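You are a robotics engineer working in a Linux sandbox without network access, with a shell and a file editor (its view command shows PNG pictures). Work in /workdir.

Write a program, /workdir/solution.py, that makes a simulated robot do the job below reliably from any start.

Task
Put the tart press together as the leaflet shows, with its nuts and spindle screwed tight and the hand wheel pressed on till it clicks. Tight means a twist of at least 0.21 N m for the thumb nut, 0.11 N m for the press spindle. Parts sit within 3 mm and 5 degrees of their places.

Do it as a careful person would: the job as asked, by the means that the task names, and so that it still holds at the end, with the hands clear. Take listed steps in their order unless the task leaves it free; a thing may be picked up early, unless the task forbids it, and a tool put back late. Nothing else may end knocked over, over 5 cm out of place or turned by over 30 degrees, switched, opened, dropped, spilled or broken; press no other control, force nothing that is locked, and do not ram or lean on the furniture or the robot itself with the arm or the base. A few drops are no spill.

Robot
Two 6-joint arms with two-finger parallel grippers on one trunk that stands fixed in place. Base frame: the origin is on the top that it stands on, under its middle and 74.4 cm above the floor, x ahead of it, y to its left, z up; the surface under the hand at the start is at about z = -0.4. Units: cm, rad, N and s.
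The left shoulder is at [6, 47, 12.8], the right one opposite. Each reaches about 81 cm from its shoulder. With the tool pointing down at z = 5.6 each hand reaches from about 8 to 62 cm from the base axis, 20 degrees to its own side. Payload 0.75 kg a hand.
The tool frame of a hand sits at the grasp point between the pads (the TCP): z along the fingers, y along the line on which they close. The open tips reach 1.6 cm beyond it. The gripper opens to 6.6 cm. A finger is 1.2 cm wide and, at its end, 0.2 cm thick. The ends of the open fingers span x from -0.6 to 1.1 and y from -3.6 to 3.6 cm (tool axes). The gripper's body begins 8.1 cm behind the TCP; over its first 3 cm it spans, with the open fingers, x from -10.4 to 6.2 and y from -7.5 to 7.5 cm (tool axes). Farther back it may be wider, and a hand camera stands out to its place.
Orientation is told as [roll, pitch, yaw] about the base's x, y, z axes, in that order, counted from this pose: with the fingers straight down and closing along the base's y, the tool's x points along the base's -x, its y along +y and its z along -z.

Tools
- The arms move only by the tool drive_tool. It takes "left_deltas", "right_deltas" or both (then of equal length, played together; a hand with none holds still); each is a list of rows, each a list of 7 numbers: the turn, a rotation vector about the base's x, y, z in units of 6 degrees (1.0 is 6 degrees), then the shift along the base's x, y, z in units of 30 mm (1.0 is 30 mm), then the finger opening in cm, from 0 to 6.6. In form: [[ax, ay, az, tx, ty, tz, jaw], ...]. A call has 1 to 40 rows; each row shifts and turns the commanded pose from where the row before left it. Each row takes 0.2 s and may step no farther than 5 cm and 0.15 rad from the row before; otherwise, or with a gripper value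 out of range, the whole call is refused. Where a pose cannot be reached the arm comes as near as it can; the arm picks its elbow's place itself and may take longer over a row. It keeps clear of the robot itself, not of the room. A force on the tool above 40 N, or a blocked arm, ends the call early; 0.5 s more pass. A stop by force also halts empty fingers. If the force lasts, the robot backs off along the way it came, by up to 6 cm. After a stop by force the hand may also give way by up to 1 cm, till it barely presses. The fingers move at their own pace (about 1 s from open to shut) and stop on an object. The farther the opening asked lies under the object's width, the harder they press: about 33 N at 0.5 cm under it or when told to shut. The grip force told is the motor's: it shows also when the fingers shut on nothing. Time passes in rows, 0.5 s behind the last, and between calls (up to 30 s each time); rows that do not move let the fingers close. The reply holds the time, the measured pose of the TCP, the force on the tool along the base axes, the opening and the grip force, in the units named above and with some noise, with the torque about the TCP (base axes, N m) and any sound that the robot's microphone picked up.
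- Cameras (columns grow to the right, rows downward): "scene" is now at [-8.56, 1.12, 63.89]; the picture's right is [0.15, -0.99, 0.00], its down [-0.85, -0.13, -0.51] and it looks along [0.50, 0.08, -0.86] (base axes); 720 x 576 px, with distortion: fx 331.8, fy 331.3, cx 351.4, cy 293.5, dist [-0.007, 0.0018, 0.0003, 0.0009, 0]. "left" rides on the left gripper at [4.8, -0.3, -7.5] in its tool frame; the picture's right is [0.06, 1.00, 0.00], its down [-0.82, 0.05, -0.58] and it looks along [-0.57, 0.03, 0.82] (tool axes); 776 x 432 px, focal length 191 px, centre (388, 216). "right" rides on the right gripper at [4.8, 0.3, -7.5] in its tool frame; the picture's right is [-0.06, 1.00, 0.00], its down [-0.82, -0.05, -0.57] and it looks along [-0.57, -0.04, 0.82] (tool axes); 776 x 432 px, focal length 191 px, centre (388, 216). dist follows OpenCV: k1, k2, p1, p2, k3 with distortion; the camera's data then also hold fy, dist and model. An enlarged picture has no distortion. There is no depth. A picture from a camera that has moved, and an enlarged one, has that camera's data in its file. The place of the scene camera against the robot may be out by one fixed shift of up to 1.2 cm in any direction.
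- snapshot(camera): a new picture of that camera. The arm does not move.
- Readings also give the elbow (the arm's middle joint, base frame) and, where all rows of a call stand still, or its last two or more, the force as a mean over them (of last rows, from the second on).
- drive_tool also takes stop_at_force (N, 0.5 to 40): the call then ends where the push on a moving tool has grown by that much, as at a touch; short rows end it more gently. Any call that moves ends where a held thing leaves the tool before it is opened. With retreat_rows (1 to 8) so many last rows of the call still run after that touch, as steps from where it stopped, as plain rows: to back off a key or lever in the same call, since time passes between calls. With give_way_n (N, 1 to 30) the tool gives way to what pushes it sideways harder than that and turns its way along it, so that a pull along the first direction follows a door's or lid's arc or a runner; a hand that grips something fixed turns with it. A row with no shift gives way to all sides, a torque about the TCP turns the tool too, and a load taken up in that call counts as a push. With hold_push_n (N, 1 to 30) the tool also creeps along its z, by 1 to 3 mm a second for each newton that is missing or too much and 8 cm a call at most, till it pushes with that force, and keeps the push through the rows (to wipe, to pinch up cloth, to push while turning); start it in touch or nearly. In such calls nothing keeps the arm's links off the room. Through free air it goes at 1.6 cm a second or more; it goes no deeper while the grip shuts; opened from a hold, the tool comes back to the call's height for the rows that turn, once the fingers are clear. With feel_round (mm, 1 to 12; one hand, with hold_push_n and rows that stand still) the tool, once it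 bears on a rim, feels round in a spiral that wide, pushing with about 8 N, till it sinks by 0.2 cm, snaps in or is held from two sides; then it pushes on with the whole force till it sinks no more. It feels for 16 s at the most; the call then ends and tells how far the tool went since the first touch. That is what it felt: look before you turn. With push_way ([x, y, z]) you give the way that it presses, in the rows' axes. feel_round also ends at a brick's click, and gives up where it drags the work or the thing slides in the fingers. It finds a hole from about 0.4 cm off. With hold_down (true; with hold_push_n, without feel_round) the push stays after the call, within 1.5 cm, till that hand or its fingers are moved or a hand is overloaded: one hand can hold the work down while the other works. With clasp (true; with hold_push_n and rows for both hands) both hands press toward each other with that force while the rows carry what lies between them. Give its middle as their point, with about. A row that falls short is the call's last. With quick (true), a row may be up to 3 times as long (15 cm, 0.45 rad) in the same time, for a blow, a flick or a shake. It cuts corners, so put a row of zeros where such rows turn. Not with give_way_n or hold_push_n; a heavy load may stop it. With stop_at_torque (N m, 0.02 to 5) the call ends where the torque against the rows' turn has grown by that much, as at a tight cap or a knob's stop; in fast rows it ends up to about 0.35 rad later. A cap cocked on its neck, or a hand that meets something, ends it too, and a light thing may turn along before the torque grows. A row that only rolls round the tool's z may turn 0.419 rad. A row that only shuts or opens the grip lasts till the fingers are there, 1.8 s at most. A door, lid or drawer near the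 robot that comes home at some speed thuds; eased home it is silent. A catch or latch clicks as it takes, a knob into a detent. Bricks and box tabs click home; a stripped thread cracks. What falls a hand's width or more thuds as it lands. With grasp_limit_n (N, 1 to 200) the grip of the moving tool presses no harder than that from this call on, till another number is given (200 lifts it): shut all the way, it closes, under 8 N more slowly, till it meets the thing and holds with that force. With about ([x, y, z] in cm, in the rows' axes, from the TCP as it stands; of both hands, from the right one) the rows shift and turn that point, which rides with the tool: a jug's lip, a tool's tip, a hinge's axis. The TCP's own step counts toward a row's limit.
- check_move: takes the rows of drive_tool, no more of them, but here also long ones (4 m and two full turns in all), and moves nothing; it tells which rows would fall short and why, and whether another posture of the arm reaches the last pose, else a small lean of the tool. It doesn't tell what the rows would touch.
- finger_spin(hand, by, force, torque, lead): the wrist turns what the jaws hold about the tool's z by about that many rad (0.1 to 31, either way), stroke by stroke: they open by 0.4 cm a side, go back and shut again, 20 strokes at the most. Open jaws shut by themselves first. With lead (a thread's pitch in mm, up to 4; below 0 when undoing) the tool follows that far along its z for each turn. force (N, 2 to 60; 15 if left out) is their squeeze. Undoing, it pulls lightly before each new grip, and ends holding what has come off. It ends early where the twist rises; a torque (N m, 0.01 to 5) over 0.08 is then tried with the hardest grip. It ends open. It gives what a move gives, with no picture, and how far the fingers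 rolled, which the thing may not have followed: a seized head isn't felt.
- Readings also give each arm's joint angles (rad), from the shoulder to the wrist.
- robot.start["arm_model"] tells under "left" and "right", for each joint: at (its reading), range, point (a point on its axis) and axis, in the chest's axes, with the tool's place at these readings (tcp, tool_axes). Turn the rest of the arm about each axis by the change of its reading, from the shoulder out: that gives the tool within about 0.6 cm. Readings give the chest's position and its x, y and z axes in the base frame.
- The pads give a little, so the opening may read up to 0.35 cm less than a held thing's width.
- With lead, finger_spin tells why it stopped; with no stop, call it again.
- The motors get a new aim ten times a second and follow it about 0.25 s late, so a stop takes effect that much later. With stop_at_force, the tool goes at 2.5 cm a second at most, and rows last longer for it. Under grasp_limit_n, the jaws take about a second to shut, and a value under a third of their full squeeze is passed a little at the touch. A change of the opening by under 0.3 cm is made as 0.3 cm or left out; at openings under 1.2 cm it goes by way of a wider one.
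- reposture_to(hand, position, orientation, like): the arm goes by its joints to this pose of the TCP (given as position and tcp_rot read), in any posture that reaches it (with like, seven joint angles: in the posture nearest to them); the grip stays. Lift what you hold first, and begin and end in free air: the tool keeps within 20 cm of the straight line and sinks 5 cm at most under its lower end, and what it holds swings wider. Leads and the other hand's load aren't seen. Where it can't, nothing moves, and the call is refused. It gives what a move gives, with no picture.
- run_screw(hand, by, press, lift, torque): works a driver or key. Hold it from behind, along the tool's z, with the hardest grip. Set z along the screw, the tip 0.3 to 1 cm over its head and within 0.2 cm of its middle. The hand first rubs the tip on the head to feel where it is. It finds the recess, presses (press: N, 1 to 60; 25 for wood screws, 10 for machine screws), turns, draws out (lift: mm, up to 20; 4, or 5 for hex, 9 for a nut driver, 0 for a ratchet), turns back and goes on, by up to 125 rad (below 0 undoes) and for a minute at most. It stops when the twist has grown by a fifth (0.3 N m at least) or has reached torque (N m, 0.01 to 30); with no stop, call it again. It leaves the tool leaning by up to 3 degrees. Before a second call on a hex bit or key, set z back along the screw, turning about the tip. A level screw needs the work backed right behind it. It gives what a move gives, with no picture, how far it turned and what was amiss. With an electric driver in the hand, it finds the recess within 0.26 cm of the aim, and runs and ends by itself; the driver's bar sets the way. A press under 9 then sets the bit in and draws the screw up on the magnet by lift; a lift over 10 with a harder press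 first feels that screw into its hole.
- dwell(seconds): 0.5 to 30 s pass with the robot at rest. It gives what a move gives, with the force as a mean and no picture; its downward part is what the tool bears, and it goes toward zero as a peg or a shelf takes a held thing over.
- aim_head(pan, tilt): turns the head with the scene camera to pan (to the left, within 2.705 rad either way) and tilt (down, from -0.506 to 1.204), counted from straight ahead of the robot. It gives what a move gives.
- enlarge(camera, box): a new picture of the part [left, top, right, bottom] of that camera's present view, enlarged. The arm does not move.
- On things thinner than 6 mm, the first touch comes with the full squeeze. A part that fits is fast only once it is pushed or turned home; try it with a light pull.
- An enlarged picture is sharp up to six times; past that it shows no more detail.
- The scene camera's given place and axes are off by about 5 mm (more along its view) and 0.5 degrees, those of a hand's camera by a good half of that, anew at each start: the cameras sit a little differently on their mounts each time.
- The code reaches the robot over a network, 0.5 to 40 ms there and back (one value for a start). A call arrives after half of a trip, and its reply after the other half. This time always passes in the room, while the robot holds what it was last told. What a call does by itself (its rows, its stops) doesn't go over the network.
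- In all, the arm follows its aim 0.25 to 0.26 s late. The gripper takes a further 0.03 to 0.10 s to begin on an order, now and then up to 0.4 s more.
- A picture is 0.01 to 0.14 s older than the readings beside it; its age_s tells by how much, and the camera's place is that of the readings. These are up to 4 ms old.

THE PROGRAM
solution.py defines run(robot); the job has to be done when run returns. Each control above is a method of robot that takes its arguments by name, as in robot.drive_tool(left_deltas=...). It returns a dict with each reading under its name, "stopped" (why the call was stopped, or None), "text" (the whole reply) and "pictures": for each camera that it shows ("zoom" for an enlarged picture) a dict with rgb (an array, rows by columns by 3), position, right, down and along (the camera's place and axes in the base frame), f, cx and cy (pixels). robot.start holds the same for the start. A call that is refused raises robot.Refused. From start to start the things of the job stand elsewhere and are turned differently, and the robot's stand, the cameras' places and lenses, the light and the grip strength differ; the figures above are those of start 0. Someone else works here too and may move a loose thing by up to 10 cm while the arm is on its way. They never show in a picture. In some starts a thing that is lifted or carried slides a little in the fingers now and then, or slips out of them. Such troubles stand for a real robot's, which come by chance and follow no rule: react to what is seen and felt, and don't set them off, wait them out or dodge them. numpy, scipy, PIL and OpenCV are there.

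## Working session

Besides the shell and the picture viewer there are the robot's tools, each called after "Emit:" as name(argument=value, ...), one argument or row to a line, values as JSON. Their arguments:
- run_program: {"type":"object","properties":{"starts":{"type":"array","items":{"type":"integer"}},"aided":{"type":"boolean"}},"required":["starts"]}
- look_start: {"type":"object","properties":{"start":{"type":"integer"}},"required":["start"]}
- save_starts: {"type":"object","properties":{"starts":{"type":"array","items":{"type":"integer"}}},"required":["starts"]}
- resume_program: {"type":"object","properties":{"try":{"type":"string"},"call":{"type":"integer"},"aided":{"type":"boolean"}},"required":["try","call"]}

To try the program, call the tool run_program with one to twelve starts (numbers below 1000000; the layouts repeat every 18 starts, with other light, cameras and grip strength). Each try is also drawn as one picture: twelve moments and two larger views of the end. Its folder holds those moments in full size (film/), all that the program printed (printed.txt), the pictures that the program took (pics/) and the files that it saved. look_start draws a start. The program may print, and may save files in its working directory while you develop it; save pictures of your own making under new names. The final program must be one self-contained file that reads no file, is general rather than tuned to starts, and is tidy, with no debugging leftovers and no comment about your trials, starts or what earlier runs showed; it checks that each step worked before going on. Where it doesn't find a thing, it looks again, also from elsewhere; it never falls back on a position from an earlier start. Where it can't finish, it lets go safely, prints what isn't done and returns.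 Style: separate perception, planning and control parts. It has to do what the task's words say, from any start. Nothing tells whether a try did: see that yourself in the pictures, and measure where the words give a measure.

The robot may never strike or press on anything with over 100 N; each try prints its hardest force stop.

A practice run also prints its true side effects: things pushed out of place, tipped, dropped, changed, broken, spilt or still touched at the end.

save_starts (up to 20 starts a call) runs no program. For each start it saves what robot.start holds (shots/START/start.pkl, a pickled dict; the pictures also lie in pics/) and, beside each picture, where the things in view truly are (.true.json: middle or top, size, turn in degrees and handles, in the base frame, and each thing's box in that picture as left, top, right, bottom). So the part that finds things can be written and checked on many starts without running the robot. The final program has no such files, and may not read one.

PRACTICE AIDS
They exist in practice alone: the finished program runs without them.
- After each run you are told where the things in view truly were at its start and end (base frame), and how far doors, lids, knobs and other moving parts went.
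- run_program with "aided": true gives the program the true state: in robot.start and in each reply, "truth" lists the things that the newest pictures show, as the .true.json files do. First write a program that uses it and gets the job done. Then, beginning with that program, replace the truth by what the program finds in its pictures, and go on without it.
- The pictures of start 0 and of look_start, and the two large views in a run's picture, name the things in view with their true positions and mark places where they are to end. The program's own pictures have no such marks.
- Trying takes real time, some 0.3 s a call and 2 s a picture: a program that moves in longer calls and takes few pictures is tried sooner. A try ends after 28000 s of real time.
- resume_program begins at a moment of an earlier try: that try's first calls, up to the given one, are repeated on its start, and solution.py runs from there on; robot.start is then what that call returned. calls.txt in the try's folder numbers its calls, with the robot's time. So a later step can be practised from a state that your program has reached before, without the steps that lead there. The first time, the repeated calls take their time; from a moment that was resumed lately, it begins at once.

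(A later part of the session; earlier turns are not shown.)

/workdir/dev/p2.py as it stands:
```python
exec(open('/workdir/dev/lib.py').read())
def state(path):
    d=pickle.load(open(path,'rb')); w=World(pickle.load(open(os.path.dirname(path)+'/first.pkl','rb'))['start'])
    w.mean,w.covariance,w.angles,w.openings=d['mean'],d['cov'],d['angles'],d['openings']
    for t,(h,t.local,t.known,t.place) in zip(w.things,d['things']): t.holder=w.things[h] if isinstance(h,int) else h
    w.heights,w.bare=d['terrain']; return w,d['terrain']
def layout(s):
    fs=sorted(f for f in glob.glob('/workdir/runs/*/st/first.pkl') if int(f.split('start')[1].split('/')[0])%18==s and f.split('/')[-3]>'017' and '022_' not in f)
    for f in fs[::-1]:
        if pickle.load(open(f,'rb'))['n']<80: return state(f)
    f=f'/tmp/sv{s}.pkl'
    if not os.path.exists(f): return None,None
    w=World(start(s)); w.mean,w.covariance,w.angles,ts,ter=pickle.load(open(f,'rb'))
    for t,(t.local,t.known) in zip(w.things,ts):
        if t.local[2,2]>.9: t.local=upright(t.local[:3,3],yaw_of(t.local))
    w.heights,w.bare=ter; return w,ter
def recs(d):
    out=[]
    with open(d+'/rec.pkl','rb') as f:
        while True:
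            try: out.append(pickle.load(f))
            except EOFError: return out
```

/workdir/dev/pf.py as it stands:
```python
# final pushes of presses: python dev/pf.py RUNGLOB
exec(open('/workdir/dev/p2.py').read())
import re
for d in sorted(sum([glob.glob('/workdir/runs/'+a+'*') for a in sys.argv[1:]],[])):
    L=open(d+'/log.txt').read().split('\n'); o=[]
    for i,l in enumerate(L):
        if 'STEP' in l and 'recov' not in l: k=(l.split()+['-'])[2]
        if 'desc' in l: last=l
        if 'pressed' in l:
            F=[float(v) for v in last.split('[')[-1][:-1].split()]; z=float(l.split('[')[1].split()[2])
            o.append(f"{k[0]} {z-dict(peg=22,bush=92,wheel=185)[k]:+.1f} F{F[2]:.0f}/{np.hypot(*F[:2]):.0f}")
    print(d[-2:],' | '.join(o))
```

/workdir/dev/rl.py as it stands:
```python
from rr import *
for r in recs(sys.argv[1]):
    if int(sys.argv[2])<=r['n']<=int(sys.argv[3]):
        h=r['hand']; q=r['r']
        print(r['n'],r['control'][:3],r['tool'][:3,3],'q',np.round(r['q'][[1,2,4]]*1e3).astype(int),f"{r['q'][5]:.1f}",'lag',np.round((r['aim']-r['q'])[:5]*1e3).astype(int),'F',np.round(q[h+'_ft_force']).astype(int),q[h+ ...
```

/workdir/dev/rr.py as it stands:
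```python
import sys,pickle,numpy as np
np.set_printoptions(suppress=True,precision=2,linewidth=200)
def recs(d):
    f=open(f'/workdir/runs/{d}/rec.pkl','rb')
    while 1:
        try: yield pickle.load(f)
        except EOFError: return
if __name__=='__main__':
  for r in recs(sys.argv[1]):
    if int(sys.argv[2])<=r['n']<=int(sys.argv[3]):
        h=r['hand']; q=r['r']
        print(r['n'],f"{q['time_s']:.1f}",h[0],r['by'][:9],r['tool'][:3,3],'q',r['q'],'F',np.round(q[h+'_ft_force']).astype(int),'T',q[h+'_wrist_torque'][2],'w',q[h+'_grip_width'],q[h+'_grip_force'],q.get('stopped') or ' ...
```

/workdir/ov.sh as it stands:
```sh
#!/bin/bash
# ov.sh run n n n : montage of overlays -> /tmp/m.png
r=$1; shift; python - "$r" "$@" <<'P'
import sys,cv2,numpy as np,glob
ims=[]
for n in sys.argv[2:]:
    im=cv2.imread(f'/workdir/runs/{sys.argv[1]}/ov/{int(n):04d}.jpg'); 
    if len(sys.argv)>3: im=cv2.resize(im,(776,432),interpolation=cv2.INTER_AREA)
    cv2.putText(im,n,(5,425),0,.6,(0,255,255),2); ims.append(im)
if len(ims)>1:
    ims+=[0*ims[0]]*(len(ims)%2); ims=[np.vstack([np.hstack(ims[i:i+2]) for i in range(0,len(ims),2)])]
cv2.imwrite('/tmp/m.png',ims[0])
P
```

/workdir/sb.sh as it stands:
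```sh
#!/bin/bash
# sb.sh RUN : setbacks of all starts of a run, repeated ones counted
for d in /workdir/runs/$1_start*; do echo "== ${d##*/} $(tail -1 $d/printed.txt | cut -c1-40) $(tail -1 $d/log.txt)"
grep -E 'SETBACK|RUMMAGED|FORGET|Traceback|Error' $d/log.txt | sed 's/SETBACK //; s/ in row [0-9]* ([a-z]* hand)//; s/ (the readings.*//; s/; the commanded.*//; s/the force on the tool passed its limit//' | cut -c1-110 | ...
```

Emit:
run_program(
  starts=[60,61,62,63,64,65,69,71,56,58],
)

```text
start 60: the program ran to its end; ended at 1714 s after 1348 calls; force stops 3, the hardest at 40 N; side effects: none; picture: runs/042_start60/film.png
truly, at the start (base frame, cm): tart press base middle [39.7, 8.2, 8.0], turned -85.0 degrees; centring peg middle [12.7, 37.1, 0.5], turned -79.0 degrees; cup die middle [26.9, 10.7, 0.9], turned 93.0 degrees; fluted tart tin middle [12.1, -14.2, 0.7], turned 25.0 degrees; pillar spring middle [27.9, -2.3, 3.1], turned 173.0 degrees; guide bush middle [7.5, 4.4, 0.7], turned -98.0 degrees; shell punch middle [33.1, -15.4, 2.4], turned -84.0 degrees; centring peg middle [32.8, 26.1, 0.5], turned 6.0 degrees; cup die middle [40.5, -24.7, 0.9], turned 64.0 degrees; fluted tart tin middle [56.5, -26.3, 0.7], turned 172.0 degrees; pillar spring middle [40.7, -12.1, 3.1], turned 16.0 degrees; guide bush middle [17.1, 1.2, 0.7], turned 132.0 degrees; shell punch middle [15.7, -31.6, 2.4], turned -108.0 degrees; punch plate middle [26.2, 36.6, 0.2], turned -92.0 degrees; pressure bar middle [51.9, 31.8, 0.2], turned 164.0 degrees; press bridge middle [48.0, 52.6, 0.8], turned -7.0 degrees
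truly, at the end (base frame, cm): tart press base middle [39.7, 8.2, 8.0], turned -85.0 degrees; cup die middle [40.1, 4.4, 3.7], turned -151.0 degrees; fluted tart tin middle [40.0, 4.4, 4.7], turned 62.0 degrees; pillar spring middle [38.8, 17.9, 5.3], turned -154.0 degrees; guide bush middle [38.8, 17.8, 10.0], turned -19.0 degrees; shell punch middle [40.0, 4.5, 9.3], turned -31.0 degrees; cup die middle [39.4, 11.8, 3.7], turned 136.0 degrees; fluted tart tin middle [39.4, 11.8, 4.7], turned -87.0 degrees; pillar spring middle [40.7, -1.4, 5.3], turned 18.0 degrees; guide bush middle [40.6, -1.4, 10.0], turned 109.0 degrees; shell punch middle [39.4, 12.0, 9.3], turned -60.0 degrees; punch plate middle [39.7, 8.2, 9.4], turned -85.0 degrees; pressure bar middle [39.7, 8.3, 11.6], turned 95.0 degrees; press bridge middle [39.7, 8.3, 14.8], turned 95.0 degrees; thumb nut middle [40.6, -1.5, 16.0], turned -169.0 degrees; thumb nut middle [38.8, 17.9, 16.0], turned 17.0 degrees
The press is put together.

start 61: the program ran to its end; ended at 2079 s after 1542 calls; force stops 2, the hardest at 44 N; side effects: none; picture: runs/042_start61/film.png
truly, at the start (base frame, cm): tart press base middle [39.8, 10.7, 8.4], turned 62.0 degrees; centring peg middle [0.5, 17.1, 0.9], turned -41.0 degrees; cup die middle [36.1, -24.0, 1.3], turned -165.0 degrees; fluted tart tin middle [36.7, -13.8, 1.1], turned -38.0 degrees; pillar spring middle [48.8, -15.3, 3.5], turned 4.0 degrees; guide bush middle [24.7, -21.2, 1.1], turned -136.0 degrees; shell punch middle [60.3, -17.5, 2.8], turned -118.0 degrees; centring peg middle [44.5, -10.8, 0.9], turned -119.0 degrees; cup die middle [16.7, -30.7, 1.3], turned -116.0 degrees; fluted tart tin middle [18.9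, -7.6, 1.1], turned 131.0 degrees; pillar spring middle [36.2, -33.8, 3.5], turned -57.0 degrees; guide bush middle [46.0, -23.2, 1.1], turned 13.0 degrees; shell punch middle [28.0, -29.8, 2.8], turned 105.0 degrees; punch plate middle [22.1, 36.5, 0.6], turned -83.0 degrees; pressure bar middle [18.6, 13.9, 0.6], turned 129.0 degrees; press bridge middle [30.0, 42.3, 1.2], turned -75.0 degrees
truly, at the end (base frame, cm): tart press base middle [39.8, 10.7, 8.4], turned 62.0 degrees; cup die middle [38.0, 7.6, 4.1], turned -26.0 degrees; fluted tart tin middle [37.9, 7.6, 5.1], turned -14.0 degrees; pillar spring middle [35.2, 2.3, 5.7], turned 162.0 degrees; guide bush middle [35.2, 2.2, 10.3], turned 138.0 degrees; shell punch middle [38.0, 7.4, 9.6], turned -153.0 degrees; cup die middle [41.6, 13.9, 4.1], turned -109.0 degrees; fluted tart tin middle [41.5, 13.9, 5.1], turned 23.0 degrees; pillar spring middle [44.5, 19.3, 5.7], turned -101.0 degrees; guide bush middle [44.4, 19.3, 10.4], turned 105.0 degrees; shell punch middle [41.5, 14.0, 9.6], turned 156.0 degrees; punch plate middle [39.8, 10.7, 9.8], turned 62.0 degrees; pressure bar middle [39.7, 10.7, 12.0], turned 62.0 degrees; press bridge middle [39.8, 10.7, 15.2], turned 61.0 degrees; thumb nut middle [44.4, 19.3, 16.4], turned -134.0 degrees; thumb nut middle [35.2, 2.2, 16.4], turned 159.0 degrees
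The press is put together.

start 62: the program ran to its end; ended at 1663 s after 1305 calls; force stops 2, the hardest at 40 N; side effects: none; picture: runs/042_start62/film.png
truly, at the start (base frame, cm): tart press base middle [39.3, 8.0, 7.5], turned -172.0 degrees; centring peg middle [38.9, 19.6, 0.0], turned 41.0 degrees; cup die middle [30.9, -23.2, 0.4], turned -34.0 degrees; fluted tart tin middle [34.4, -7.2, 0.2], turned -103.0 degrees; pillar spring middle [18.8, -13.9, 2.6], turned 120.0 degrees; guide bush middle [45.7, 23.2, 0.2], turned 152.0 degrees; shell punch middle [40.8, -21.9, 1.9], turned -177.0 degrees; centring peg middle [23.4, -12.4, 0.0], turned -75.0 degrees; cup die middle [44.3, -6.3, 0.4], turned -96.0 degrees; fluted tart tin middle [28.8, -37.6, 0.2], turned -57.0 degrees; pillar spring middle [10.0, -16.2, 2.6], turned -114.0 degrees; guide bush middle [18.7, -1.7, 0.2], turned 11.0 degrees; shell punch middle [19.1, -34.4, 1.9], turned -111.0 degrees; punch plate middle [24.6, 34.1, -0.3], turned -86.0 degrees; pressure bar middle [10.7, 15.6, -0.3], turned -52.0 degrees; press bridge middle [34.4, 39.7, 0.3], turned -96.0 degrees
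truly, at the end (base frame, cm): tart press base middle [39.3, 8.0, 7.5], turned -172.0 degrees; cup die middle [43.0, 8.4, 3.2], turned -49.0 degrees; fluted tart tin middle [35.7, 7.3, 4.2], turned -172.0 degrees; pillar spring middle [29.8, 6.6, 4.8], turned 146.0 degrees; guide bush middle [49.0, 9.3, 9.5], turned 99.0 degrees; shell punch middle [35.6, 7.4, 8.8], turned -105.0 degrees; cup die middle [35.7, 7.3, 3.2], turned -150.0 degrees; fluted tart tin middle [43.0, 8.4, 4.2], turned 65.0 degrees; guide bush middle [29.8, 6.6, 9.5], turned 29.0 degrees; shell punch middle [42.9, 8.6, 8.8], turned 52.0 degrees; punch plate middle [39.3, 8.0, 8.9], turned 8.0 degrees; pressure bar middle [39.2, 8.0, 11.1], turned 8.0 degrees; press bridge middle [39.3, 7.9, 14.3], turned 8.0 degrees; thumb nut middle [29.7, 6.6, 15.5], turned -168.0 degrees; thumb nut middle [48.9, 9.4, 15.5], turned 34.0 degrees; press spindle middle [39.3, 7.9, 15.4], turned -130.0 degrees
The press is put together.

start 63: the program ran to its end; ended at 1684 s after 1323 calls; force stops 3, the hardest at 40 N; side effects: none; picture: runs/042_start63/film.png
truly, at the start (base frame, cm): tart press base middle [38.0, 4.1, 7.4], turned -95.0 degrees; centring peg middle [35.0, -12.9, -0.1], turned 76.0 degrees; cup die middle [18.3, -12.4, 0.4], turned 118.0 degrees; fluted tart tin middle [49.1, -9.0, 0.1], turned -117.0 degrees; pillar spring middle [44.8, -22.9, 2.6], turned -39.0 degrees; guide bush middle [44.4, 21.5, 0.2], turned 40.0 degrees; shell punch middle [27.3, -23.9, 1.8], turned -19.0 degrees; centring peg middle [46.5, -2.5, -0.1], turned -10.0 degrees; cup die middle [18.3, -1.9, 0.4], turned 89.0 degrees; fluted tart tin middle [28.6, -14.4, 0.1],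 turned -87.0 degrees; pillar spring middle [39.3, -17.9, 2.6], turned -72.0 degrees; guide bush middle [51.0, 2.9, 0.2], turned -8.0 degrees; shell punch middle [24.9, -37.3, 1.8], turned 142.0 degrees; punch plate middle [19.5, 32.5, -0.3], turned -166.0 degrees; pressure bar middle [66.1, 35.7, -0.3], turned -50.0 degrees; press bridge middle [38.5, 36.2, 0.3], turned -102.0 degrees
truly, at the end (base frame, cm): tart press base middle [38.0, 4.1, 7.4], turned -95.0 degrees; cup die middle [38.5, 7.8, 3.2], turned -118.0 degrees; fluted tart tin middle [37.8, 0.2, 4.1], turned -101.0 degrees; pillar spring middle [38.9, 13.8, 4.8], turned -79.0 degrees; guide bush middle [39.0, 13.7, 9.4], turned -22.0 degrees; shell punch middle [37.8, 0.3, 8.7], turned -11.0 degrees; cup die middle [37.7, 0.3, 3.2], turned 122.0 degrees; fluted tart tin middle [38.5, 7.8, 4.1], turned 15.0 degrees; pillar spring middle [37.0, -5.6, 4.8], turned -57.0 degrees; guide bush middle [37.2, -5.6, 9.4], turned -70.0 degrees; shell punch middle [38.4, 7.7, 8.7], turned 134.0 degrees; punch plate middle [38.1, 4.0, 8.9], turned -95.0 degrees; pressure bar middle [38.0, 3.9, 11.1], turned -95.0 degrees; press bridge middle [38.0, 4.1, 14.3], turned 85.0 degrees; thumb nut middle [38.9, 13.7, 15.5], turned -156.0 degrees; thumb nut middle [37.1, -5.6, 15.5], turned -113.0 degrees
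The press is put together.

start 64: the program ran to its end; ended at 1700 s after 1310 calls; force stops 3, the hardest at 40 N; side effects: none; picture: runs/042_start64/film.png
truly, at the start (base frame, cm): tart press base middle [38.5, 5.2, 8.0], turned -95.0 degrees; centring peg middle [23.2, -8.9, 0.6], turned 168.0 degrees; cup die middle [27.0, -17.0, 1.0], turned 121.0 degrees; fluted tart tin middle [8.2, -10.1, 0.7], turned 178.0 degrees; pillar spring middle [49.0, -33.1, 3.2], turned 104.0 degrees; guide bush middle [50.0, 22.1, 0.8], turned -63.0 degrees; shell punch middle [43.3, -15.2, 2.4], turned -83.0 degrees; centring peg middle [32.1, 35.3, 0.6], turned 52.0 degrees; cup die middle [49.6, 1.4, 1.0], turned -6.0 degrees; fluted tart tin middle [35.9, -39.1, 0.7], turned -13.0 degrees; pillar spring middle [50.1, -26.7, 3.2], turned 150.0 degrees; guide bush middle [48.9, -5.4, 0.8], turned -139.0 degrees; shell punch middle [38.5, -27.1, 2.4], turned -178.0 degrees; punch plate middle [17.4, 9.4, 0.3], turned -89.0 degrees; pressure bar middle [10.5, 27.7, 0.3], turned -160.0 degrees; press bridge middle [38.7, 34.8, 0.9], turned -97.0 degrees
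truly, at the end (base frame, cm): tart press base middle [38.5, 5.2, 8.0], turned -95.0 degrees; cup die middle [38.9, 8.8, 3.8], turned -105.0 degrees; fluted tart tin middle [38.2, 1.4, 4.7], turned -147.0 degrees; pillar spring middle [39.4, 14.9, 5.4], turned 145.0 degrees; guide bush middle [39.4, 14.8, 10.0], turned -81.0 degrees; shell punch middle [38.3, 1.5, 9.3], turned -52.0 degrees; cup die middle [38.2, 1.5, 3.8], turned -14.0 degrees; fluted tart tin middle [39.0, 8.7, 4.7], turned -170.0 degrees; pillar spring middle [37.5, -4.4, 5.4], turned 177.0 degrees; guide bush middle [37.6, -4.5, 10.0], turned -107.0 degrees; shell punch middle [38.9, 8.8, 9.3], turned -147.0 degrees; punch plate middle [38.5, 5.2, 9.5], turned 85.0 degrees; pressure bar middle [38.7, 5.2, 11.7], turned -95.0 degrees; press bridge middle [38.5, 5.2, 14.9], turned 85.0 degrees; thumb nut middle [39.4, 14.8, 16.1], turned 61.0 degrees; thumb nut middle [37.6, -4.5, 16.1], turned 33.0 degrees
The press is put together.

start 65: the program ran to its end; ended at 1726 s after 1290 calls; force stops 2, the hardest at 40 N; side effects: none; picture: runs/042_start65/film.png
truly, at the start (base frame, cm): tart press base middle [38.6, 2.4, 8.2], turned -95.0 degrees; centring peg middle [45.6, 34.3, 0.7], turned -10.0 degrees; cup die middle [14.5, -24.2, 1.1], turned -73.0 degrees; fluted tart tin middle [24.2, -29.7, 0.9], turned 126.0 degrees; pillar spring middle [38.2, -39.9, 3.3], turned 135.0 degrees; guide bush middle [35.0, -14.3, 0.9], turned -4.0 degrees; shell punch middle [47.1, -18.3, 2.6], turned 56.0 degrees; centring peg middle [26.1, -9.7, 0.7], turned -166.0 degrees; cup die middle [9.9, -11.5, 1.1], turned 51.0 degrees; fluted tart tin middle [24.0, 3.2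, 0.9], turned 160.0 degrees; pillar spring middle [30.9, -21.4, 3.3], turned 65.0 degrees; guide bush middle [25.5, 10.7, 0.9], turned 67.0 degrees; shell punch middle [35.3, -30.1, 2.6], turned -87.0 degrees; punch plate middle [12.4, 24.4, 0.4], turned -139.0 degrees; pressure bar middle [50.8, 17.3, 0.4], turned 108.0 degrees; press bridge middle [37.5, 31.1, 1.0], turned -95.0 degrees
truly, at the end (base frame, cm): tart press base middle [38.7, 2.4, 8.2], turned -95.0 degrees; cup die middle [39.0, 6.2, 3.9], turned 18.0 degrees; fluted tart tin middle [39.0, 6.1, 4.9], turned -110.0 degrees; pillar spring middle [39.5, 12.1, 5.5], turned -125.0 degrees; guide bush middle [37.9, -7.2, 10.1], turned -52.0 degrees; shell punch middle [38.4, -1.3, 9.4], turned 79.0 degrees; cup die middle [38.4, -1.2, 3.9], turned -67.0 degrees; fluted tart tin middle [38.3, -1.1, 4.9], turned 171.0 degrees; pillar spring middle [37.8, -7.3, 5.5], turned 84.0 degrees; guide bush middle [39.5, 12.1, 10.1], turned 86.0 degrees; shell punch middle [39.0, 6.1, 9.4], turned -17.0 degrees; punch plate middle [38.6, 2.4, 9.6], turned 86.0 degrees; pressure bar middle [38.7, 2.3, 11.8], turned 85.0 degrees; press bridge middle [38.6, 2.5, 15.0], turned 85.0 degrees; thumb nut middle [37.9, -7.2, 16.2], turned -163.0 degrees; thumb nut middle [39.4, 12.1, 16.2], turned 85.0 degrees
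The press is put together.

start 69: the program ran to its end; ended at 1784 s after 1423 calls; force stops 3, the hardest at 40 N; side effects: none; picture: runs/042_start69/film.png
truly, at the start (base frame, cm): tart press base middle [32.2, 5.8, 7.9], turned -84.0 degrees; centring peg middle [41.1, 19.8, 0.4], turned -28.0 degrees; cup die middle [41.3, -22.4, 0.8], turned 70.0 degrees; fluted tart tin middle [36.1, -12.9, 0.6], turned 90.0 degrees; pillar spring middle [11.0, -4.0, 3.0], turned 159.0 degrees; guide bush middle [20.8, 16.7, 0.6], turned 94.0 degrees; shell punch middle [53.0, -35.5, 2.3], turned 9.0 degrees; centring peg middle [29.0, -11.2, 0.4], turned -71.0 degrees; cup die middle [22.6, -18.6, 0.8], turned -19.0 degrees; fluted tart tin middle [18.5, 2.6, 0.6], turned 87.0 degrees; pillar spring middle [22.3, -30.2, 3.0], turned 71.0 degrees; guide bush middle [13.1, -24.6, 0.6], turned -130.0 degrees; shell punch middle [27.2, -37.0, 2.3], turned -111.0 degrees; punch plate middle [7.8, 32.4, 0.1], turned -169.0 degrees; pressure bar middle [39.8, 27.4, 0.1], turned -162.0 degrees; press bridge middle [26.2, 38.4, 0.7], turned -82.0 degrees
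truly, at the end (base frame, cm): tart press base middle [32.2, 5.8, 7.9], turned -84.0 degrees; cup die middle [31.9, 9.6, 3.6], turned 30.0 degrees; fluted tart tin middle [31.9, 9.6, 4.6], turned 112.0 degrees; pillar spring middle [33.2, -3.8, 5.2], turned 117.0 degrees; guide bush middle [33.3, -3.8, 9.8], turned 87.0 degrees; shell punch middle [32.0, 9.5, 9.1], turned 97.0 degrees; cup die middle [32.7, 2.3, 3.6], turned -21.0 degrees; fluted tart tin middle [32.6, 2.3, 4.6], turned 116.0 degrees; pillar spring middle [31.1, 15.5, 5.2], turned 118.0 degrees; guide bush middle [31.2, 15.5, 9.8], turned -101.0 degrees; shell punch middle [32.8, 2.1, 9.1], turned -83.0 degrees; punch plate middle [32.3, 5.8, 9.3], turned -84.0 degrees; pressure bar middle [32.4, 5.8, 11.5], turned 96.0 degrees; press bridge middle [32.2, 5.9, 14.7], turned -84.0 degrees; thumb nut middle [31.2, 15.5, 15.9], turned -24.0 degrees; thumb nut middle [33.3, -3.8, 15.9], turned -7.0 degrees
The press is put together.

start 71: the program ran to its end; ended at 1670 s after 1318 calls; force stops 4, the hardest at 40 N; side effects: none; picture: runs/042_start71/film.png
truly, at the start (base frame, cm): tart press base middle [34.7, 11.2, 7.5], turned -98.0 degrees; centring peg middle [18.5, 12.5, 0.0], turned -25.0 degrees; cup die middle [47.6, 9.9, 0.4], turned 68.0 degrees; fluted tart tin middle [12.9, -16.3, 0.2], turned -86.0 degrees; pillar spring middle [19.8, -11.1, 2.6], turned -55.0 degrees; guide bush middle [21.8, 6.5, 0.2], turned 131.0 degrees; shell punch middle [37.4, -11.4, 1.9], turned -136.0 degrees; centring peg middle [43.0, 27.9, 0.0], turned 69.0 degrees; cup die middle [15.1, -29.4, 0.4], turned 117.0 degrees; fluted tart tin middle [46.2, -24.0, 0.2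], turned -47.0 degrees; pillar spring middle [53.0, -29.5, 2.6], turned -6.0 degrees; guide bush middle [8.9, 24.6, 0.2], turned -31.0 degrees; shell punch middle [54.9, -13.1, 1.9], turned 11.0 degrees; punch plate middle [19.9, 54.6, -0.3], turned -89.0 degrees; pressure bar middle [44.4, 37.4, -0.3], turned 50.0 degrees; press bridge middle [35.4, 40.4, 0.3], turned -94.0 degrees
truly, at the end (base frame, cm): tart press base middle [34.7, 11.2, 7.5], turned -98.0 degrees; cup die middle [34.2, 7.4, 3.2], turned 161.0 degrees; fluted tart tin middle [34.2, 7.4, 4.2], turned -74.0 degrees; pillar spring middle [33.3, 1.5, 4.8], turned -31.0 degrees; guide bush middle [33.4, 1.6, 9.5], turned 145.0 degrees; shell punch middle [34.2, 7.6, 8.8], turned -117.0 degrees; cup die middle [35.2, 14.8, 3.2], turned 156.0 degrees; fluted tart tin middle [35.2, 14.9, 4.2], turned 47.0 degrees; pillar spring middle [35.9, 20.8, 4.8], turned 87.0 degrees; guide bush middle [36.0, 20.8, 9.5], turned 13.0 degrees; shell punch middle [35.2, 15.0, 8.8], turned -164.0 degrees; punch plate middle [34.7, 11.2, 8.9], turned 82.0 degrees; pressure bar middle [34.7, 11.3, 11.1], turned -98.0 degrees; press bridge middle [34.6, 11.2, 14.3], turned -98.0 degrees; thumb nut middle [36.0, 20.8, 15.5], turned -46.0 degrees; thumb nut middle [33.4, 1.6, 15.5], turned -81.0 degrees
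The press is put together.

start 56: the program ran to its end; ended at 1534 s after 1231 calls; force stops 1, the hardest at 40 N; side effects: none; picture: runs/042_start56/film.png
truly, at the start (base frame, cm): tart press base middle [25.7, 9.3, 7.8], turned 176.0 degrees; centring peg middle [43.2, 9.6, 0.3], turned -23.0 degrees; cup die middle [25.3, -27.9, 0.7], turned 114.0 degrees; fluted tart tin middle [30.8, -17.8, 0.5], turned -71.0 degrees; pillar spring middle [41.8, -16.7, 2.9], turned 124.0 degrees; guide bush middle [11.4, -8.7, 0.5], turned -77.0 degrees; shell punch middle [37.7, -40.3, 2.2], turned -10.0 degrees; centring peg middle [48.6, 23.9, 0.3], turned 63.0 degrees; cup die middle [19.3, -11.3, 0.7], turned 92.0 degrees; fluted tart tin middle [18.8, -41.1, 0.5], turned 35.0 degrees; pillar spring middle [49.4, -35.9, 2.9], turned -100.0 degrees; guide bush middle [22.8, -0.9, 0.5], turned -32.0 degrees; shell punch middle [38.2, -2.9, 2.2], turned 86.0 degrees; punch plate middle [23.3, 31.6, 0.0], turned -91.0 degrees; pressure bar middle [42.0, 22.6, 0.0], turned -71.0 degrees; press bridge middle [30.6, 35.4, 0.6], turned -88.0 degrees
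truly, at the end (base frame, cm): tart press base middle [25.8, 9.3, 7.8], turned 176.0 degrees; cup die middle [22.1, 9.7, 3.5], turned 2.0 degrees; fluted tart tin middle [29.6, 8.9, 4.5], turned -160.0 degrees; pillar spring middle [35.4, 8.6, 5.1], turned 169.0 degrees; guide bush middle [16.1, 10.1, 9.8], turned -159.0 degrees; shell punch middle [22.1, 9.6, 9.1], turned -92.0 degrees; cup die middle [29.5, 8.9, 3.5], turned 116.0 degrees; fluted tart tin middle [22.1, 9.6, 4.5], turned -58.0 degrees; pillar spring middle [16.1, 10.1, 5.1], turned 8.0 degrees; guide bush middle [35.4, 8.5, 9.8], turned -12.0 degrees; shell punch middle [29.4, 9.0, 9.1], turned 76.0 degrees; punch plate middle [25.7, 9.3, 9.2], turned -4.0 degrees; pressure bar middle [25.8, 9.3, 11.4], turned -5.0 degrees; press bridge middle [25.7, 9.2, 14.6], turned -4.0 degrees; thumb nut middle [16.1, 10.0, 15.8], turned -122.0 degrees; thumb nut middle [35.4, 8.6, 15.8], turned 167.0 degrees
The press is put together.

start 58: the program ran to its end; ended at 1439 s after 1181 calls; force stops 3, the hardest at 40 N; side effects: none; picture: runs/042_start58/film.png
truly, at the start (base frame, cm): tart press base middle [38.3, 36.7, 7.7], turned -88.0 degrees; centring peg middle [19.9, 37.3, 0.2], turned 23.0 degrees; cup die middle [49.0, 13.7, 0.6], turned -90.0 degrees; fluted tart tin middle [21.1, 10.7, 0.4], turned -9.0 degrees; pillar spring middle [34.4, 19.8, 2.8], turned 44.0 degrees; guide bush middle [34.9, 6.9, 0.4], turned -171.0 degrees; shell punch middle [61.2, 1.4, 2.1], turned -24.0 degrees; centring peg middle [48.4, 30.7, 0.2], turned -4.0 degrees; cup die middle [36.3, -7.3, 0.6], turned 159.0 degrees; fluted tart tin middle [47.8, -7.2, 0.4], turned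 -168.0 degrees; pillar spring middle [10.8, 19.0, 2.8], turned -27.0 degrees; guide bush middle [19.9, 29.7, 0.4], turned -7.0 degrees; shell punch middle [49.7, 4.5, 2.1], turned 147.0 degrees; punch plate middle [20.9, 73.9, -0.1], turned 54.0 degrees; pressure bar middle [44.5, 57.8, -0.1], turned -69.0 degrees; press bridge middle [35.5, 65.2, 0.5], turned -90.0 degrees
truly, at the end (base frame, cm): tart press base middle [38.3, 36.7, 7.7], turned -88.0 degrees; cup die middle [38.4, 32.9, 3.4], turned 1.0 degrees; fluted tart tin middle [38.4, 32.9, 4.4], turned 5.0 degrees; pillar spring middle [38.7, 27.1, 5.0], turned 70.0 degrees; guide bush middle [37.9, 46.4, 9.7], turned -123.0 degrees; shell punch middle [38.1, 40.4, 9.0], turned -108.0 degrees; cup die middle [38.1, 40.4, 3.4], turned -65.0 degrees; fluted tart tin middle [38.0, 40.5, 4.4], turned -81.0 degrees; pillar spring middle [37.8, 46.5, 5.0], turned 47.0 degrees; guide bush middle [38.7, 27.0, 9.7], turned 4.0 degrees; shell punch middle [38.4, 33.0, 9.0], turned 166.0 degrees; punch plate middle [38.2, 36.7, 9.1], turned -88.0 degrees; pressure bar middle [38.3, 36.7, 11.3], turned -88.0 degrees; press bridge middle [38.3, 36.8, 14.5], turned 92.0 degrees; thumb nut middle [38.7, 27.1, 15.7], turned -67.0 degrees; thumb nut middle [37.9, 46.4, 15.7], turned 68.0 degrees
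The press is put together.
```

```bash
cd /workdir; ./sb.sh 042; python dev/pf.py 042; python dev/sc.py 042; grep -H "passed its limit" runs/042_*/log.txt | grep '!' | cut -c6-32 | sed 's/log.txt//' | tr '\n' ' '
```

```text
== 042_start56 The press is put together. 1231|1534 END real 2809 cpu 108 MB 347
  30|60 the left arm has no room x3
== 042_start58 The press is put together. 1181|1439 END real 2711 cpu 90 MB 337
== 042_start60 The press is put together. 1348|1714 END real 3129 cpu 127 MB 346
  535|682 the bush isn't free to be gripped 
  536|683 the left arm ended 5 cm off 
== 042_start61 The press is put together. 1542|2079 END real 3430 cpu 173 MB 348
  263|372 FORGET die [149.9 20.9 -0.0 0.0 0.1 24.2] 
  263|372 the die isn't where it was 
  455|622 the spring doesn't go home 
  481|663 FORGET spring [133.5 29.6 -0.0 0.0 -0.1 112.1] 
  481|663 the spring isn't where it was 
== 042_start62 The press is put together. 1305|1663 END real 3313 cpu 161 MB 346
== 042_start63 The press is put together. 1323|1684 END real 3031 cpu 125 MB 349
== 042_start64 The press is put together. 1310|1700 END real 2929 cpu 127 MB 354
  30|60 the left arm has no room x3
== 042_start65 The press is put together. 1290|1726 END real 3249 cpu 128 MB 373
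  163|242 the right arm was stopped: the held thing left the tool 
  164|244 FORGET die [108.5 -115.8 34.3 -0.1 0.1 -0.1] 
== 042_start69 The press is put together. 1423|1784 END real 3300 cpu 136 MB 368
  30|62 the left arm has no room x2
  279|377 FORGET tin [359.7 -127.5 0.0 0.0 0.0 0.0] 
  279|377 the tin isn't where it was 
  463|597 the plate can't be made out in the fingers 
== 042_start71 The press is put together. 1318|1670 END real 2760 cpu 122 MB 367
56 p -0.3 F2/8 | p +0.8 F35/15 | b -0.4 F34/8 | b +0.3 F36/17
58 p +0.7 F4/1 | p +0.8 F36/11 | b +0.2 F6/8 | b +0.1 F4/3
60 p +0.3 F5/2 | p +0.7 F7/7 | b +0.4 F9/14 | b -0.2 F35/14
61 p +0.5 F3/3 | p +0.5 F-3/12 | b +0.3 F35/19 | b -0.3 F36/16
62 p +0.6 F35/6 | p +0.4 F34/13 | b +0.1 F8/6 | b +0.2 F6/5
63 p +0.9 F5/9 | p +0.2 F35/11 | b -0.2 F3/0 | b +0.1 F-3/11
64 p +0.9 F6/10 | p +1.1 F6/9 | b +0.3 F38/4 | b -0.1 F-0/3
65 p +0.7 F8/18 | p +1.3 F35/12 | b +0.1 F37/11 | b +0.5 F-4/9
69 p +1.1 F6/8 | p +1.8 F6/9 | b +0.3 F35/18 | b -0.2 F3/1
71 p +0.8 F7/5 | p +0.9 F2/1 | b -0.3 F2/2 | b +0.1 F6/2
start56 nutl r49 le0/0 q1.09/1.08 n9 st21 | nutl r38 le0/1 q1.63/1.62 n9 st42 | spil r43 le0/1 q1.38/1.37 n9 st42
start58 nutl r39 le0/1 q1.60/1.59 n9 st38 | nutl r34 le0/1 q1.84/1.83 n9 st46 | spil r35 le0/1 q1.73/1.73 n9 st34
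start60 nutr r57 le12/12 q0.71/0.70 n10 st29 | nutl r44 le0/2 q1.39/1.38 n9 st43 | spil r51 le0/0 q0.83/0.82 n9 st19
start61 nutl r53 le3/2 q0.75/0.73 n9 st12 | nutl r47 le0/1 q1.14/1.12 n9 st38 | spil r50 le0/0 q0.93/0.91 n9 st31
start62 nutl r47 le0/0 q1.22/1.20 n9 st29 | nutl r57 le11/11 q0.75/0.74 n9 st15 | spil r51 le0/0 q0.84/0.82 n9 st20
start63 nutr r52 le0/1 q0.79/0.77 n9 st31 | nutl r47 le0/1 q1.20/1.19 n9 st35 | spil r54 le5/5 q0.76/0.74 n9 st18
start64 nutr r53 le2/2 q0.71/0.70 n9 st29 | nutl r47 le0/1 q1.21/1.20 n9 st47 | spil r53 le3/2 q0.73/0.72 n9 st14
start65 nutr r51 le0/1 q0.88/0.87 n9 st14 | nutl r49 le0/0 q1.03/1.02 n9 st13 | spil r56 le11/11 q0.74/0.73 n9 st20
start69 nutr r51 le0/1 q0.87/0.86 n9 st39 | nutl r40 le0/1 q1.55/1.54 n10 st42 F | spil r49 le0/1 q1.05/1.04 n9 st18
start71 nutl r53 le0/1 q0.73/0.72 n9 st11 | nutl r40 le0/1 q1.58/1.57 n9 st30 | spil r46 le0/1 q1.23/1.21 n9 st14
042_start56/:84|121  042_start58/:78|112  042_start58/:448|556 042_start58/:509|623 042_start60/:82|114  042_start60/:137|177 042_start60/:514|654 042_start61/:110|167 042_start61/:165|229 042_start62/:518|668 042_start62/:583|739 042_start63/:78|111  042_start63/:515|655 042_start63/:581|733 042_start64/:96|132  042_start64/:160|200 042_start64/:627|801 042_start65/:91|147  042_start65/:590|795 042_start69/:98|155  042_start69/:156|216 042_start69/:692|877 042_start71/:82|118  042_start71/:137|176 042_start71/:565|720 042_start71/:629|791 
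```

```bash
cd /workdir/dev && python rl.py 042_start71 73 83; python rl.py 042_start71 555 566; python rl.py 042_start62 568 584; cd ..; awk -F'|' '$1>=148 && $1<=200' runs/042_start65/log.txt | cut -c1-150 | head -16;  awk -F'|' '$1>=405 && $1<=456' runs/042_start61/log.txt | cut -c1-150
```

```text
73 dri [33.9   7.67  5.6 ] q [ 530 1415 1169] -1.7 lag [-3 -7  3  1 -6] F [ 3 -2  6] -0.03 w 1.06
74 dri [33.91  7.66  5.6 ] q [ 530 1415 1168] -1.7 lag [ -3  -3   6   1 -13] F [ 2 -2  7] -0.01 w 1.06
75 dri [33.92  7.63  5.59] q [ 531 1416 1167] -1.7 lag [ -3   1  10   2 -18] F [ 2 -2 14] -0.09 w 1.14
76 dri [33.92  7.63  5.59] q [ 529 1419 1162] -1.7 lag [ -3  12   7   2 -14] F [ 3 -4 20] -0.06 w 1.14
77 dri [33.92  7.62  5.59] q [ 526 1423 1156] -1.7 lag [-3 24  3  1 -8] F [ 1 -1 24] -0.03 w 1.18
78 dri [33.91  7.63  5.59] q [ 527 1423 1157] -1.7 lag [-3 33  3  2 -9] F [-7 12 20] -0.04 w 1.14
79 dri [33.91  7.62  5.58] q [ 527 1422 1157] -1.7 lag [-3 43  3  2 -9] F [-8 12 24] -0.01 w 1.14
80 dri [33.91  7.62  5.58] q [ 527 1423 1156] -1.8 lag [-2 53  2  1 -8] F [-11  16  27] -0.02 w 1.14
81 dri [33.9   7.6   5.57] q [ 528 1421 1158] -1.8 lag [ -2  61   5   1 -10] F [-12  18  30] -0.04 w 1.18
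82 dri [33.91  7.61  5.6 ] q [ 528 1420 1160] -1.8 lag [ -2  71   5   0 -12] F [ 3 -5  7] -0.07 w 1.18
83 dri [34.11  7.29  7.29] q [ 507 1396 1185] -1.7 lag [ -1 -35  -2   3   4] F [-1  1 -6] 0.04 w 1.06
555 dri [33.23  1.89 13.21] q [ 603 1029 1444] -2.2 lag [ -4 -10   7   1  -9] F [  8 -12  14] -0.04 w 2.28
556 dri [33.23  1.89 13.2 ] q [ 603 1030 1442] -2.2 lag [-4  1  5  1 -8] F [-4  8  6] -0.03 w 2.28
557 dri [33.23  1.89 13.2 ] q [ 603 1030 1442] -2.2 lag [ -4   2  13   1 -16] F [ 4 -3 14] -0.02 w 2.28
558 dri [33.22  1.88 13.13] q [ 602 1033 1438] -2.2 lag [ -4  13  10   1 -12] F [-2  5 15] -0.02 w 2.32
559 dri [33.22  1.88 13.09] q [ 602 1035 1436] -2.2 lag [ -4  24   8   1 -10] F [ 3 -4 24] -0.02 w 2.32
560 dri [33.2   1.89 13.09] q [ 601 1037 1436] -2.2 lag [-4 35  6  1 -9] F [-2  2 23] 0.02 w 2.32
561 dri [33.2   1.88 13.08] q [ 601 1037 1435] -2.2 lag [-4 46  6  1 -9] F [-9 17 22] -0.05 w 2.32
562 dri [33.21  1.87 13.08] q [ 602 1035 1436] -2.2 lag [ -4  55   8   1 -10] F [-13  22  22] -0.05 w 2.32
563 dri [33.2   1.88 13.08] q [ 602 1036 1437] -2.2 lag [ -4  66   8   1 -10] F [-12  20  26] -0.03 w 2.32
564 dri [33.2   1.86 13.08] q [ 603 1033 1438] -2.2 lag [ -4  75  10   1 -12] F [-7 12 33] -0.02 w 2.32
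565 dri [33.21  1.89 13.12] q [ 602 1033 1440] -2.2 lag [ -3  86  10  -1 -14] F [-1  1  2] 0.01 w 2.28
566 dri [33.31  1.67 14.93] q [ 592  992 1471] -2.2 lag [  1 -39   1   0   2] F [ 0  0 -7] -0.01 w 2.24
569 dri [48.83  9.44 14.35] q [ 581 1055 1226] -0.1 lag [ -3 -11   3   0  -6] F [-7  7  0] -0.01 w 2.2
570 dri [48.78  9.35 14.23] q [ 581 1059 1220] -0.1 lag [ -2 -10   9   0 -10] F [ 3 -1  5] 0.01 w 2.2
571 dri [48.7   9.41 13.78] q [ 581 1073 1210] -0.1 lag [ -1 -12   6   0 -10] F [ 4 -3  4] 0.01 w 2.2
572 dri [48.71  9.38 13.61] q [ 581 1079 1201] -0.1 lag [ 0 -9  5  0 -9] F [ 4 -3  6] -0.04 w 2.2
573 dri [48.75  9.36 13.47] q [ 581 1085 1192] -0.1 lag [ 1 -8  7 -1 -8] F [ 1 -1  5] 0.01 w 2.2
574 dri [48.77  9.34 13.36] q [ 582 1088 1187] -0.1 lag [  1  -7  11  -1 -12] F [ 6 -5 10] 0.02 w 2.2
575 dri [48.76  9.35 13.34] q [ 578 1096 1178] -0.1 lag [  1  -2  10   0 -11] F [ 7 -6 15] 0.02 w 2.2
576 dri [48.77  9.34 13.34] q [ 577 1097 1177] -0.1 lag [  1  10   9  -2 -10] F [ 3 -2 17] -0.02 w 2.2
577 dri [48.77  9.34 13.33] q [ 578 1097 1176] -0.1 lag [  1  21   9  -2 -10] F [-6  6 16] -0.05 w 2.2
578 dri [48.77  9.34 13.33] q [ 578 1097 1176] -0.1 lag [  1  33   9  -2 -10] F [-8  6 20] -0.02 w 2.2
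579 dri [48.77  9.34 13.32] q [ 578 1097 1176] -0.1 lag [  1  44   9  -2 -10] F [-12  10  20] -0.06 w 2.2
580 dri [48.77  9.33 13.32] q [ 578 1097 1176] -0.1 lag [  1  55   9  -2 -10] F [-6  4 29] -0.11 w 2.2
581 dri [48.77  9.33 13.32] q [ 578 1097 1176] -0.1 lag [  1  67   9  -2 -10] F [-10   9  30] -0.03 w 2.2
582 dri [48.78  9.33 13.31] q [ 578 1097 1176] -0.1 lag [ 1 78 10 -1 -9] F [-16  14  32] 0.0 w 2.2
583 dri [48.79  9.32 13.36] q [ 578 1096 1176] -0.1 lag [ 1 90 10 -1 -9] F [ 4 -3  6] -0.03 w 2.2
584 dri [48.86  9.25 15.23] q [ 558 1072 1198] -0.1 lag [  0 -33 -14   0  10] F [ 1  0 -7] 0.04 w 2.2
152|221   look tool [0.2 0.2 -0.4 -0.0 -0.0 0.0] base 0.85 [-0.1 -0.0 -0.0] peg 0.89 [-0.1 -0.0 1.1 0.5 -0.2 0.0]
152|221 pressed [36.9 -0.0 23.3 -0.2 -0.5 -0.0]
152|221 STEP die -3.7
152|221 take die right cost 1.7 [107.6 -114.1 24.2 0.0 0.0 -102.1] [1.4 0.2 2.0 0.1 0.9 0.1]
155|232   look tool [0.1 0.1 0.2 -0.0 -0.0 -0.0] base 0.00 [0.1 0.0 0.0] die 0.87 [0.7 0.6 0.0 0.0 0.0 0.0]
160|238   desc 5 to 0.00 got -0.02 [-0.1 0.5 -0.1 0.1 -0.0] [0.6 1.1 4.9]
162|240   took 5.58 33.4
163|242 ! drive_tool {} stopped in row 6 (right hand): the held thing left the tool; the commanded pose is now the measured one {} 
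163|242 SETBACK the right arm was stopped in row 6 (right hand): the held thing left the tool; the commanded pose is now the measured one
164|244 FORGET die [108.5 -115.8 34.3 -0.1 0.1 -0.1]
166|247 STEP recovered
173|250 detect scene missing [] new die[10.7 -11.8]0.92
173|250 detect scene missing [] new
173|250 take die right cost 1.8 [105.1 -117.4 24.2 0.0 0.0 -14.5] [1.4 0.2 2.0 0.1 0.9 -1.4]
175|256   look tool [0.1 -0.0 0.3 -0.1 0.0 0.0] base 0.00 [-0.0 0.0 -0.0] die 0.85 [-0.5 0.0 0.0 0.0 0.0 0.0]
180|261   desc 5 to 0.00 got -0.00 [-0.2 -0.0 0.1 -0.2 -0.1] [0.1 0.8 5.7]
411|571   desc 7 to 12.77 got 12.34 [0.6 -0.3 0.3 -0.1 -0.1] [11.9 22.4 7.5]
412|571   look tool [0.1 0.1 0.0 0.0 -0.0 -0.1] base 0.78 [-0.1 -0.0 -0.0] spring 0.91 [1.0 0.6 -0.2 0.5 -0.6 -0.0]
413|572   desc 1 to 11.87 got 11.91 [0.4 -0.9 -0.4 0.4 -0.0] [12.9 23.2 6.6]
414|574   desc 1 to 1.00 got 11.60 [-1.7 -5.0 -1.5 0.5 -0.0] [7.6 14.7 19.4]
416|576   desc 1 to 12.77 got 12.68 [-1.0 -3.0 -1.1 0.3 0.1] [7.1 12.6 6.9]
417|576   look tool [0.2 0.1 0.0 0.0 0.0 0.0] base 0.76 [-0.2 -0.2 -0.1] spring 0.89 [-2.1 -1.7 0.8 -1.8 2.3 0.0]
420|580   desc 3 to 11.87 got 11.68 [-0.2 -0.5 1.6 -1.2 0.1] [10.8 18.9 10.1]
430|591   desc 10 to 1.00 got 8.18 [-1.2 -1.8 -1.2 0.8 -0.3] [-0.1 0.1 9.2]
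434|596   desc 3 to 12.77 got 12.33 [-1.2 0.5 -0.6 0.5 0.2] [7.5 11.0 7.1]
435|596   look tool [0.1 0.1 -0.2 -0.1 0.1 0.0] base 0.74 [-0.2 0.1 0.0] spring 0.88 [4.1 3.6 1.5 3.1 -3.4 -0.1]
441|603   desc 4 to 11.87 got 11.68 [0.2 0.0 0.2 -0.1 0.0] [13.9 22.7 7.7]
454|619   desc 13 to 1.00 got 4.90 [-2.8 -4.4 -1.1 0.7 0.1] [4.7 9.1 5.2]
455|622 SETBACK the spring doesn't go home
```

```bash
cd /workdir/dev && python rl.py 042_start61 410 455; cd ..; ./ov.sh 042_start61 412 417
```

```text
410 dri [34.96  2.07 22.22] q [ 479  962 1272] -0.0 lag [ -1 -47  10   3 -13] F [13 20  8] 0.03 w 2.74
411 dri [34.93  2.03 21.69] q [ 480  977 1262] -0.0 lag [ -2 -52  12   3 -16] F [12 22  8] -0.02 w 2.74
413 dri [34.86  1.99 21.28] q [ 475  998 1246] -0.0 lag [ -3 -53   9   4 -12] F [13 23  7] -0.01 w 2.74
414 dri [35.06  2.27 20.96] q [ 475 1014 1213] -0.0 lag [-1 -1 19 -4 -2] F [ 8 15 19] -0.04 w 2.74
415 dri [35.02  2.2  22.81] q [ 478  948 1274] -0.0 lag [ -1   0 -23  -2   8] F [-13 -20 -12] -0.02 w 2.74
416 dri [35.01  2.11 22.05] q [ 478  971 1260] -0.0 lag [ -2 -18  -8  -1   1] F [ 7 13  7] 0.0 w 2.74
418 dri [35.04  2.12 21.82] q [ 478  978 1252] -0.0 lag [ -2 -21  -1   0  -2] F [ 7 12  7] -0.03 w 2.74
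419 dri [35.05  2.1  21.46] q [ 478  989 1244] -0.0 lag [ -3 -26   5   0  -6] F [ 6 12  6] -0.01 w 2.74
420 dri [35.07  2.11 20.98] q [ 478 1004 1230] -0.0 lag [ -3 -29   4   0  -3] F [11 19 10] -0.02 w 2.74
421 dri [34.9   1.85 20.92] q [ 418 1121 1114] -0.1 lag [  2 -28   6  -1  -4] F [10 17 10] 0.02 w 2.74
422 dri [34.89  1.87 20.89] q [ 417 1123 1112] -0.0 lag [ 2 13  7  0  3] F [ 2  3 13] -0.03 w 2.74
423 dri [34.88  1.87 20.89] q [ 417 1122 1112] -0.0 lag [ 2 24  7  0  3] F [ 0 -2 13] 0.01 w 2.74
424 dri [34.91  1.9  20.54] q [ 424 1123 1112] -0.0 lag [ 1 29  7  0  3] F [-2 -4 14] 0.01 w 2.74
425 dri [34.87  1.9  20.18] q [ 427 1127 1110] -0.0 lag [ 1 26 11 -1 -4] F [ 3  4 19] -0.01 w 2.74
426 dri [34.9   1.91 19.9 ] q [ 429 1134 1103] -0.0 lag [ 2 25 13 -1 -6] F [ 2  5 19] -0.03 w 2.74
427 dri [34.92  1.82 17.99] q [ 450 1155 1091] -0.0 lag [ 2  4  0  0 -3] F [4 4 7] 0.01 w 2.74
428 dri [34.91  1.82 17.75] q [ 425 1213 1021] -0.1 lag [  3 -30   4   1  -8] F [10 17  8] 0.0 w 2.74
429 dri [34.92  1.89 17.47] q [ 425 1225 1005] -0.1 lag [ 2 12 -1 -2  1] F [ -6 -11   2] 0.0 w 2.74
430 dri [34.92  1.9  17.45] q [ 425 1225 1004] -0.1 lag [ 2 13  7 -2  2] F [0 0 9] 0.0 w 2.74
431 dri [34.96  1.82 22.78] q [ 423 1050 1182] -0.0 lag [ -1  -5 -11   1  -2] F [-11 -18 -10] 0.06 w 2.74
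432 dri [34.97  1.85 22.61] q [ 424 1055 1176] -0.0 lag [  0 -12   3   0 -10] F [4 6 6] 0.02 w 2.74
433 dri [34.96  1.81 22.15] q [ 424 1069 1166] -0.0 lag [  1 -19   9   0 -13] F [5 8 6] 0.04 w 2.74
434 dri [34.95  1.74 21.61] q [ 425 1084 1156] -0.0 lag [  2 -24   4   1  -9] F [ 8 11  7] 0.04 w 2.74
436 dri [34.88  1.8  22.69] q [ 511  884 1361] -0.0 lag [  3  -3 -16  -3   2] F [-12 -21 -12] 0.01 w 2.74
437 dri [34.97  1.91 22.2 ] q [ 511  901 1342] -0.0 lag [  2 -49   8   0  -9] F [15 22  8] -0.05 w 2.74
438 dri [34.91  1.93 21.79] q [ 511  913 1333] -0.0 lag [  1 -53  17   3 -17] F [14 21  8] 0.01 w 2.74
439 dri [34.85  1.87 21.25] q [ 508  935 1318] -0.0 lag [  1 -53   8   3 -13] F [15 24  7] 0.01 w 2.74
440 dri [34.85  1.88 21.15] q [ 506  941 1312] -0.0 lag [  0 -52   8   3 -13] F [13 21  5] 0.02 w 2.74
441 dri [34.87  1.89 20.88] q [ 507  950 1304] -0.0 lag [  0 -53  11   3 -15] F [14 23  8] -0.01 w 2.74
442 dri [34.83  1.84 19.67] q [ 495 1011 1250] -0.0 lag [ -3 -45   1   3  -8] F [13 22  8] -0.03 w 2.74
443 dri [34.93  2.05 19.5 ] q [ 485 1039 1208] -0.0 lag [-1  5 16 -3 -7] F [ 5 10 18] 0.05 w 2.74
444 dri [34.96  2.02 19.17] q [ 484 1051 1197] -0.0 lag [-1 17  4 -3  4] F [ 0  0 12] -0.04 w 2.74
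445 dri [34.95  2.05 19.14] q [ 485 1051 1196] -0.0 lag [-1 16 13 -3 -4] F [ 2  6 19] 0.0 w 2.74
446 dri [34.97  2.08 18.36] q [ 497 1054 1195] -0.0 lag [-1 16 10 -3 -3] F [ -6 -10   8] -0.03 w 2.74
447 dri [35.07  2.15 17.44] q [ 497 1086 1156] -0.0 lag [ 3 -7 11 -3  2] F [ 8 12  8] 0.01 w 2.74
448 dri [35.13  2.25 16.56] q [ 498 1115 1118] -0.0 lag [ 3 -6  9 -3 10] F [5 9 6] 0.01 w 2.74
449 dri [35.15  2.31 16.03] q [ 498 1135 1094] -0.0 lag [ 2 -3 15  0  7] F [10 18 13] -0.01 w 2.74
450 dri [35.14  2.33 15.84] q [ 498 1141 1087] -0.0 lag [ 1  8  9 -1 14] F [ 8 14 11] 0.0 w 2.74
451 dri [35.13  2.26 15.51] q [ 498 1151 1079] -0.0 lag [-2  0 18  2  8] F [4 7 4] 0.04 w 2.74
452 dri [35.12  2.27 14.9 ] q [ 499 1171 1056] -0.0 lag [-2  0  6  2 14] F [ 9 14 10] 0.0 w 2.74
453 dri [35.11  2.26 14.69] q [ 499 1179 1047] -0.0 lag [-2  4 14  2 12] F [ 7 14 10] 0.01 w 2.74
454 dri [35.09  2.18 14.09] q [ 506 1185 1044] -0.0 lag [-2 -2 13  3  8] F [5 9 5] 0.02 w 2.74
455 dri [35.1   2.1  22.58] q [ 509  894 1334] -0.0 lag [ -2  -5 -16   1   1] F [-6 -9 -4] -0.02 w 2.74
```

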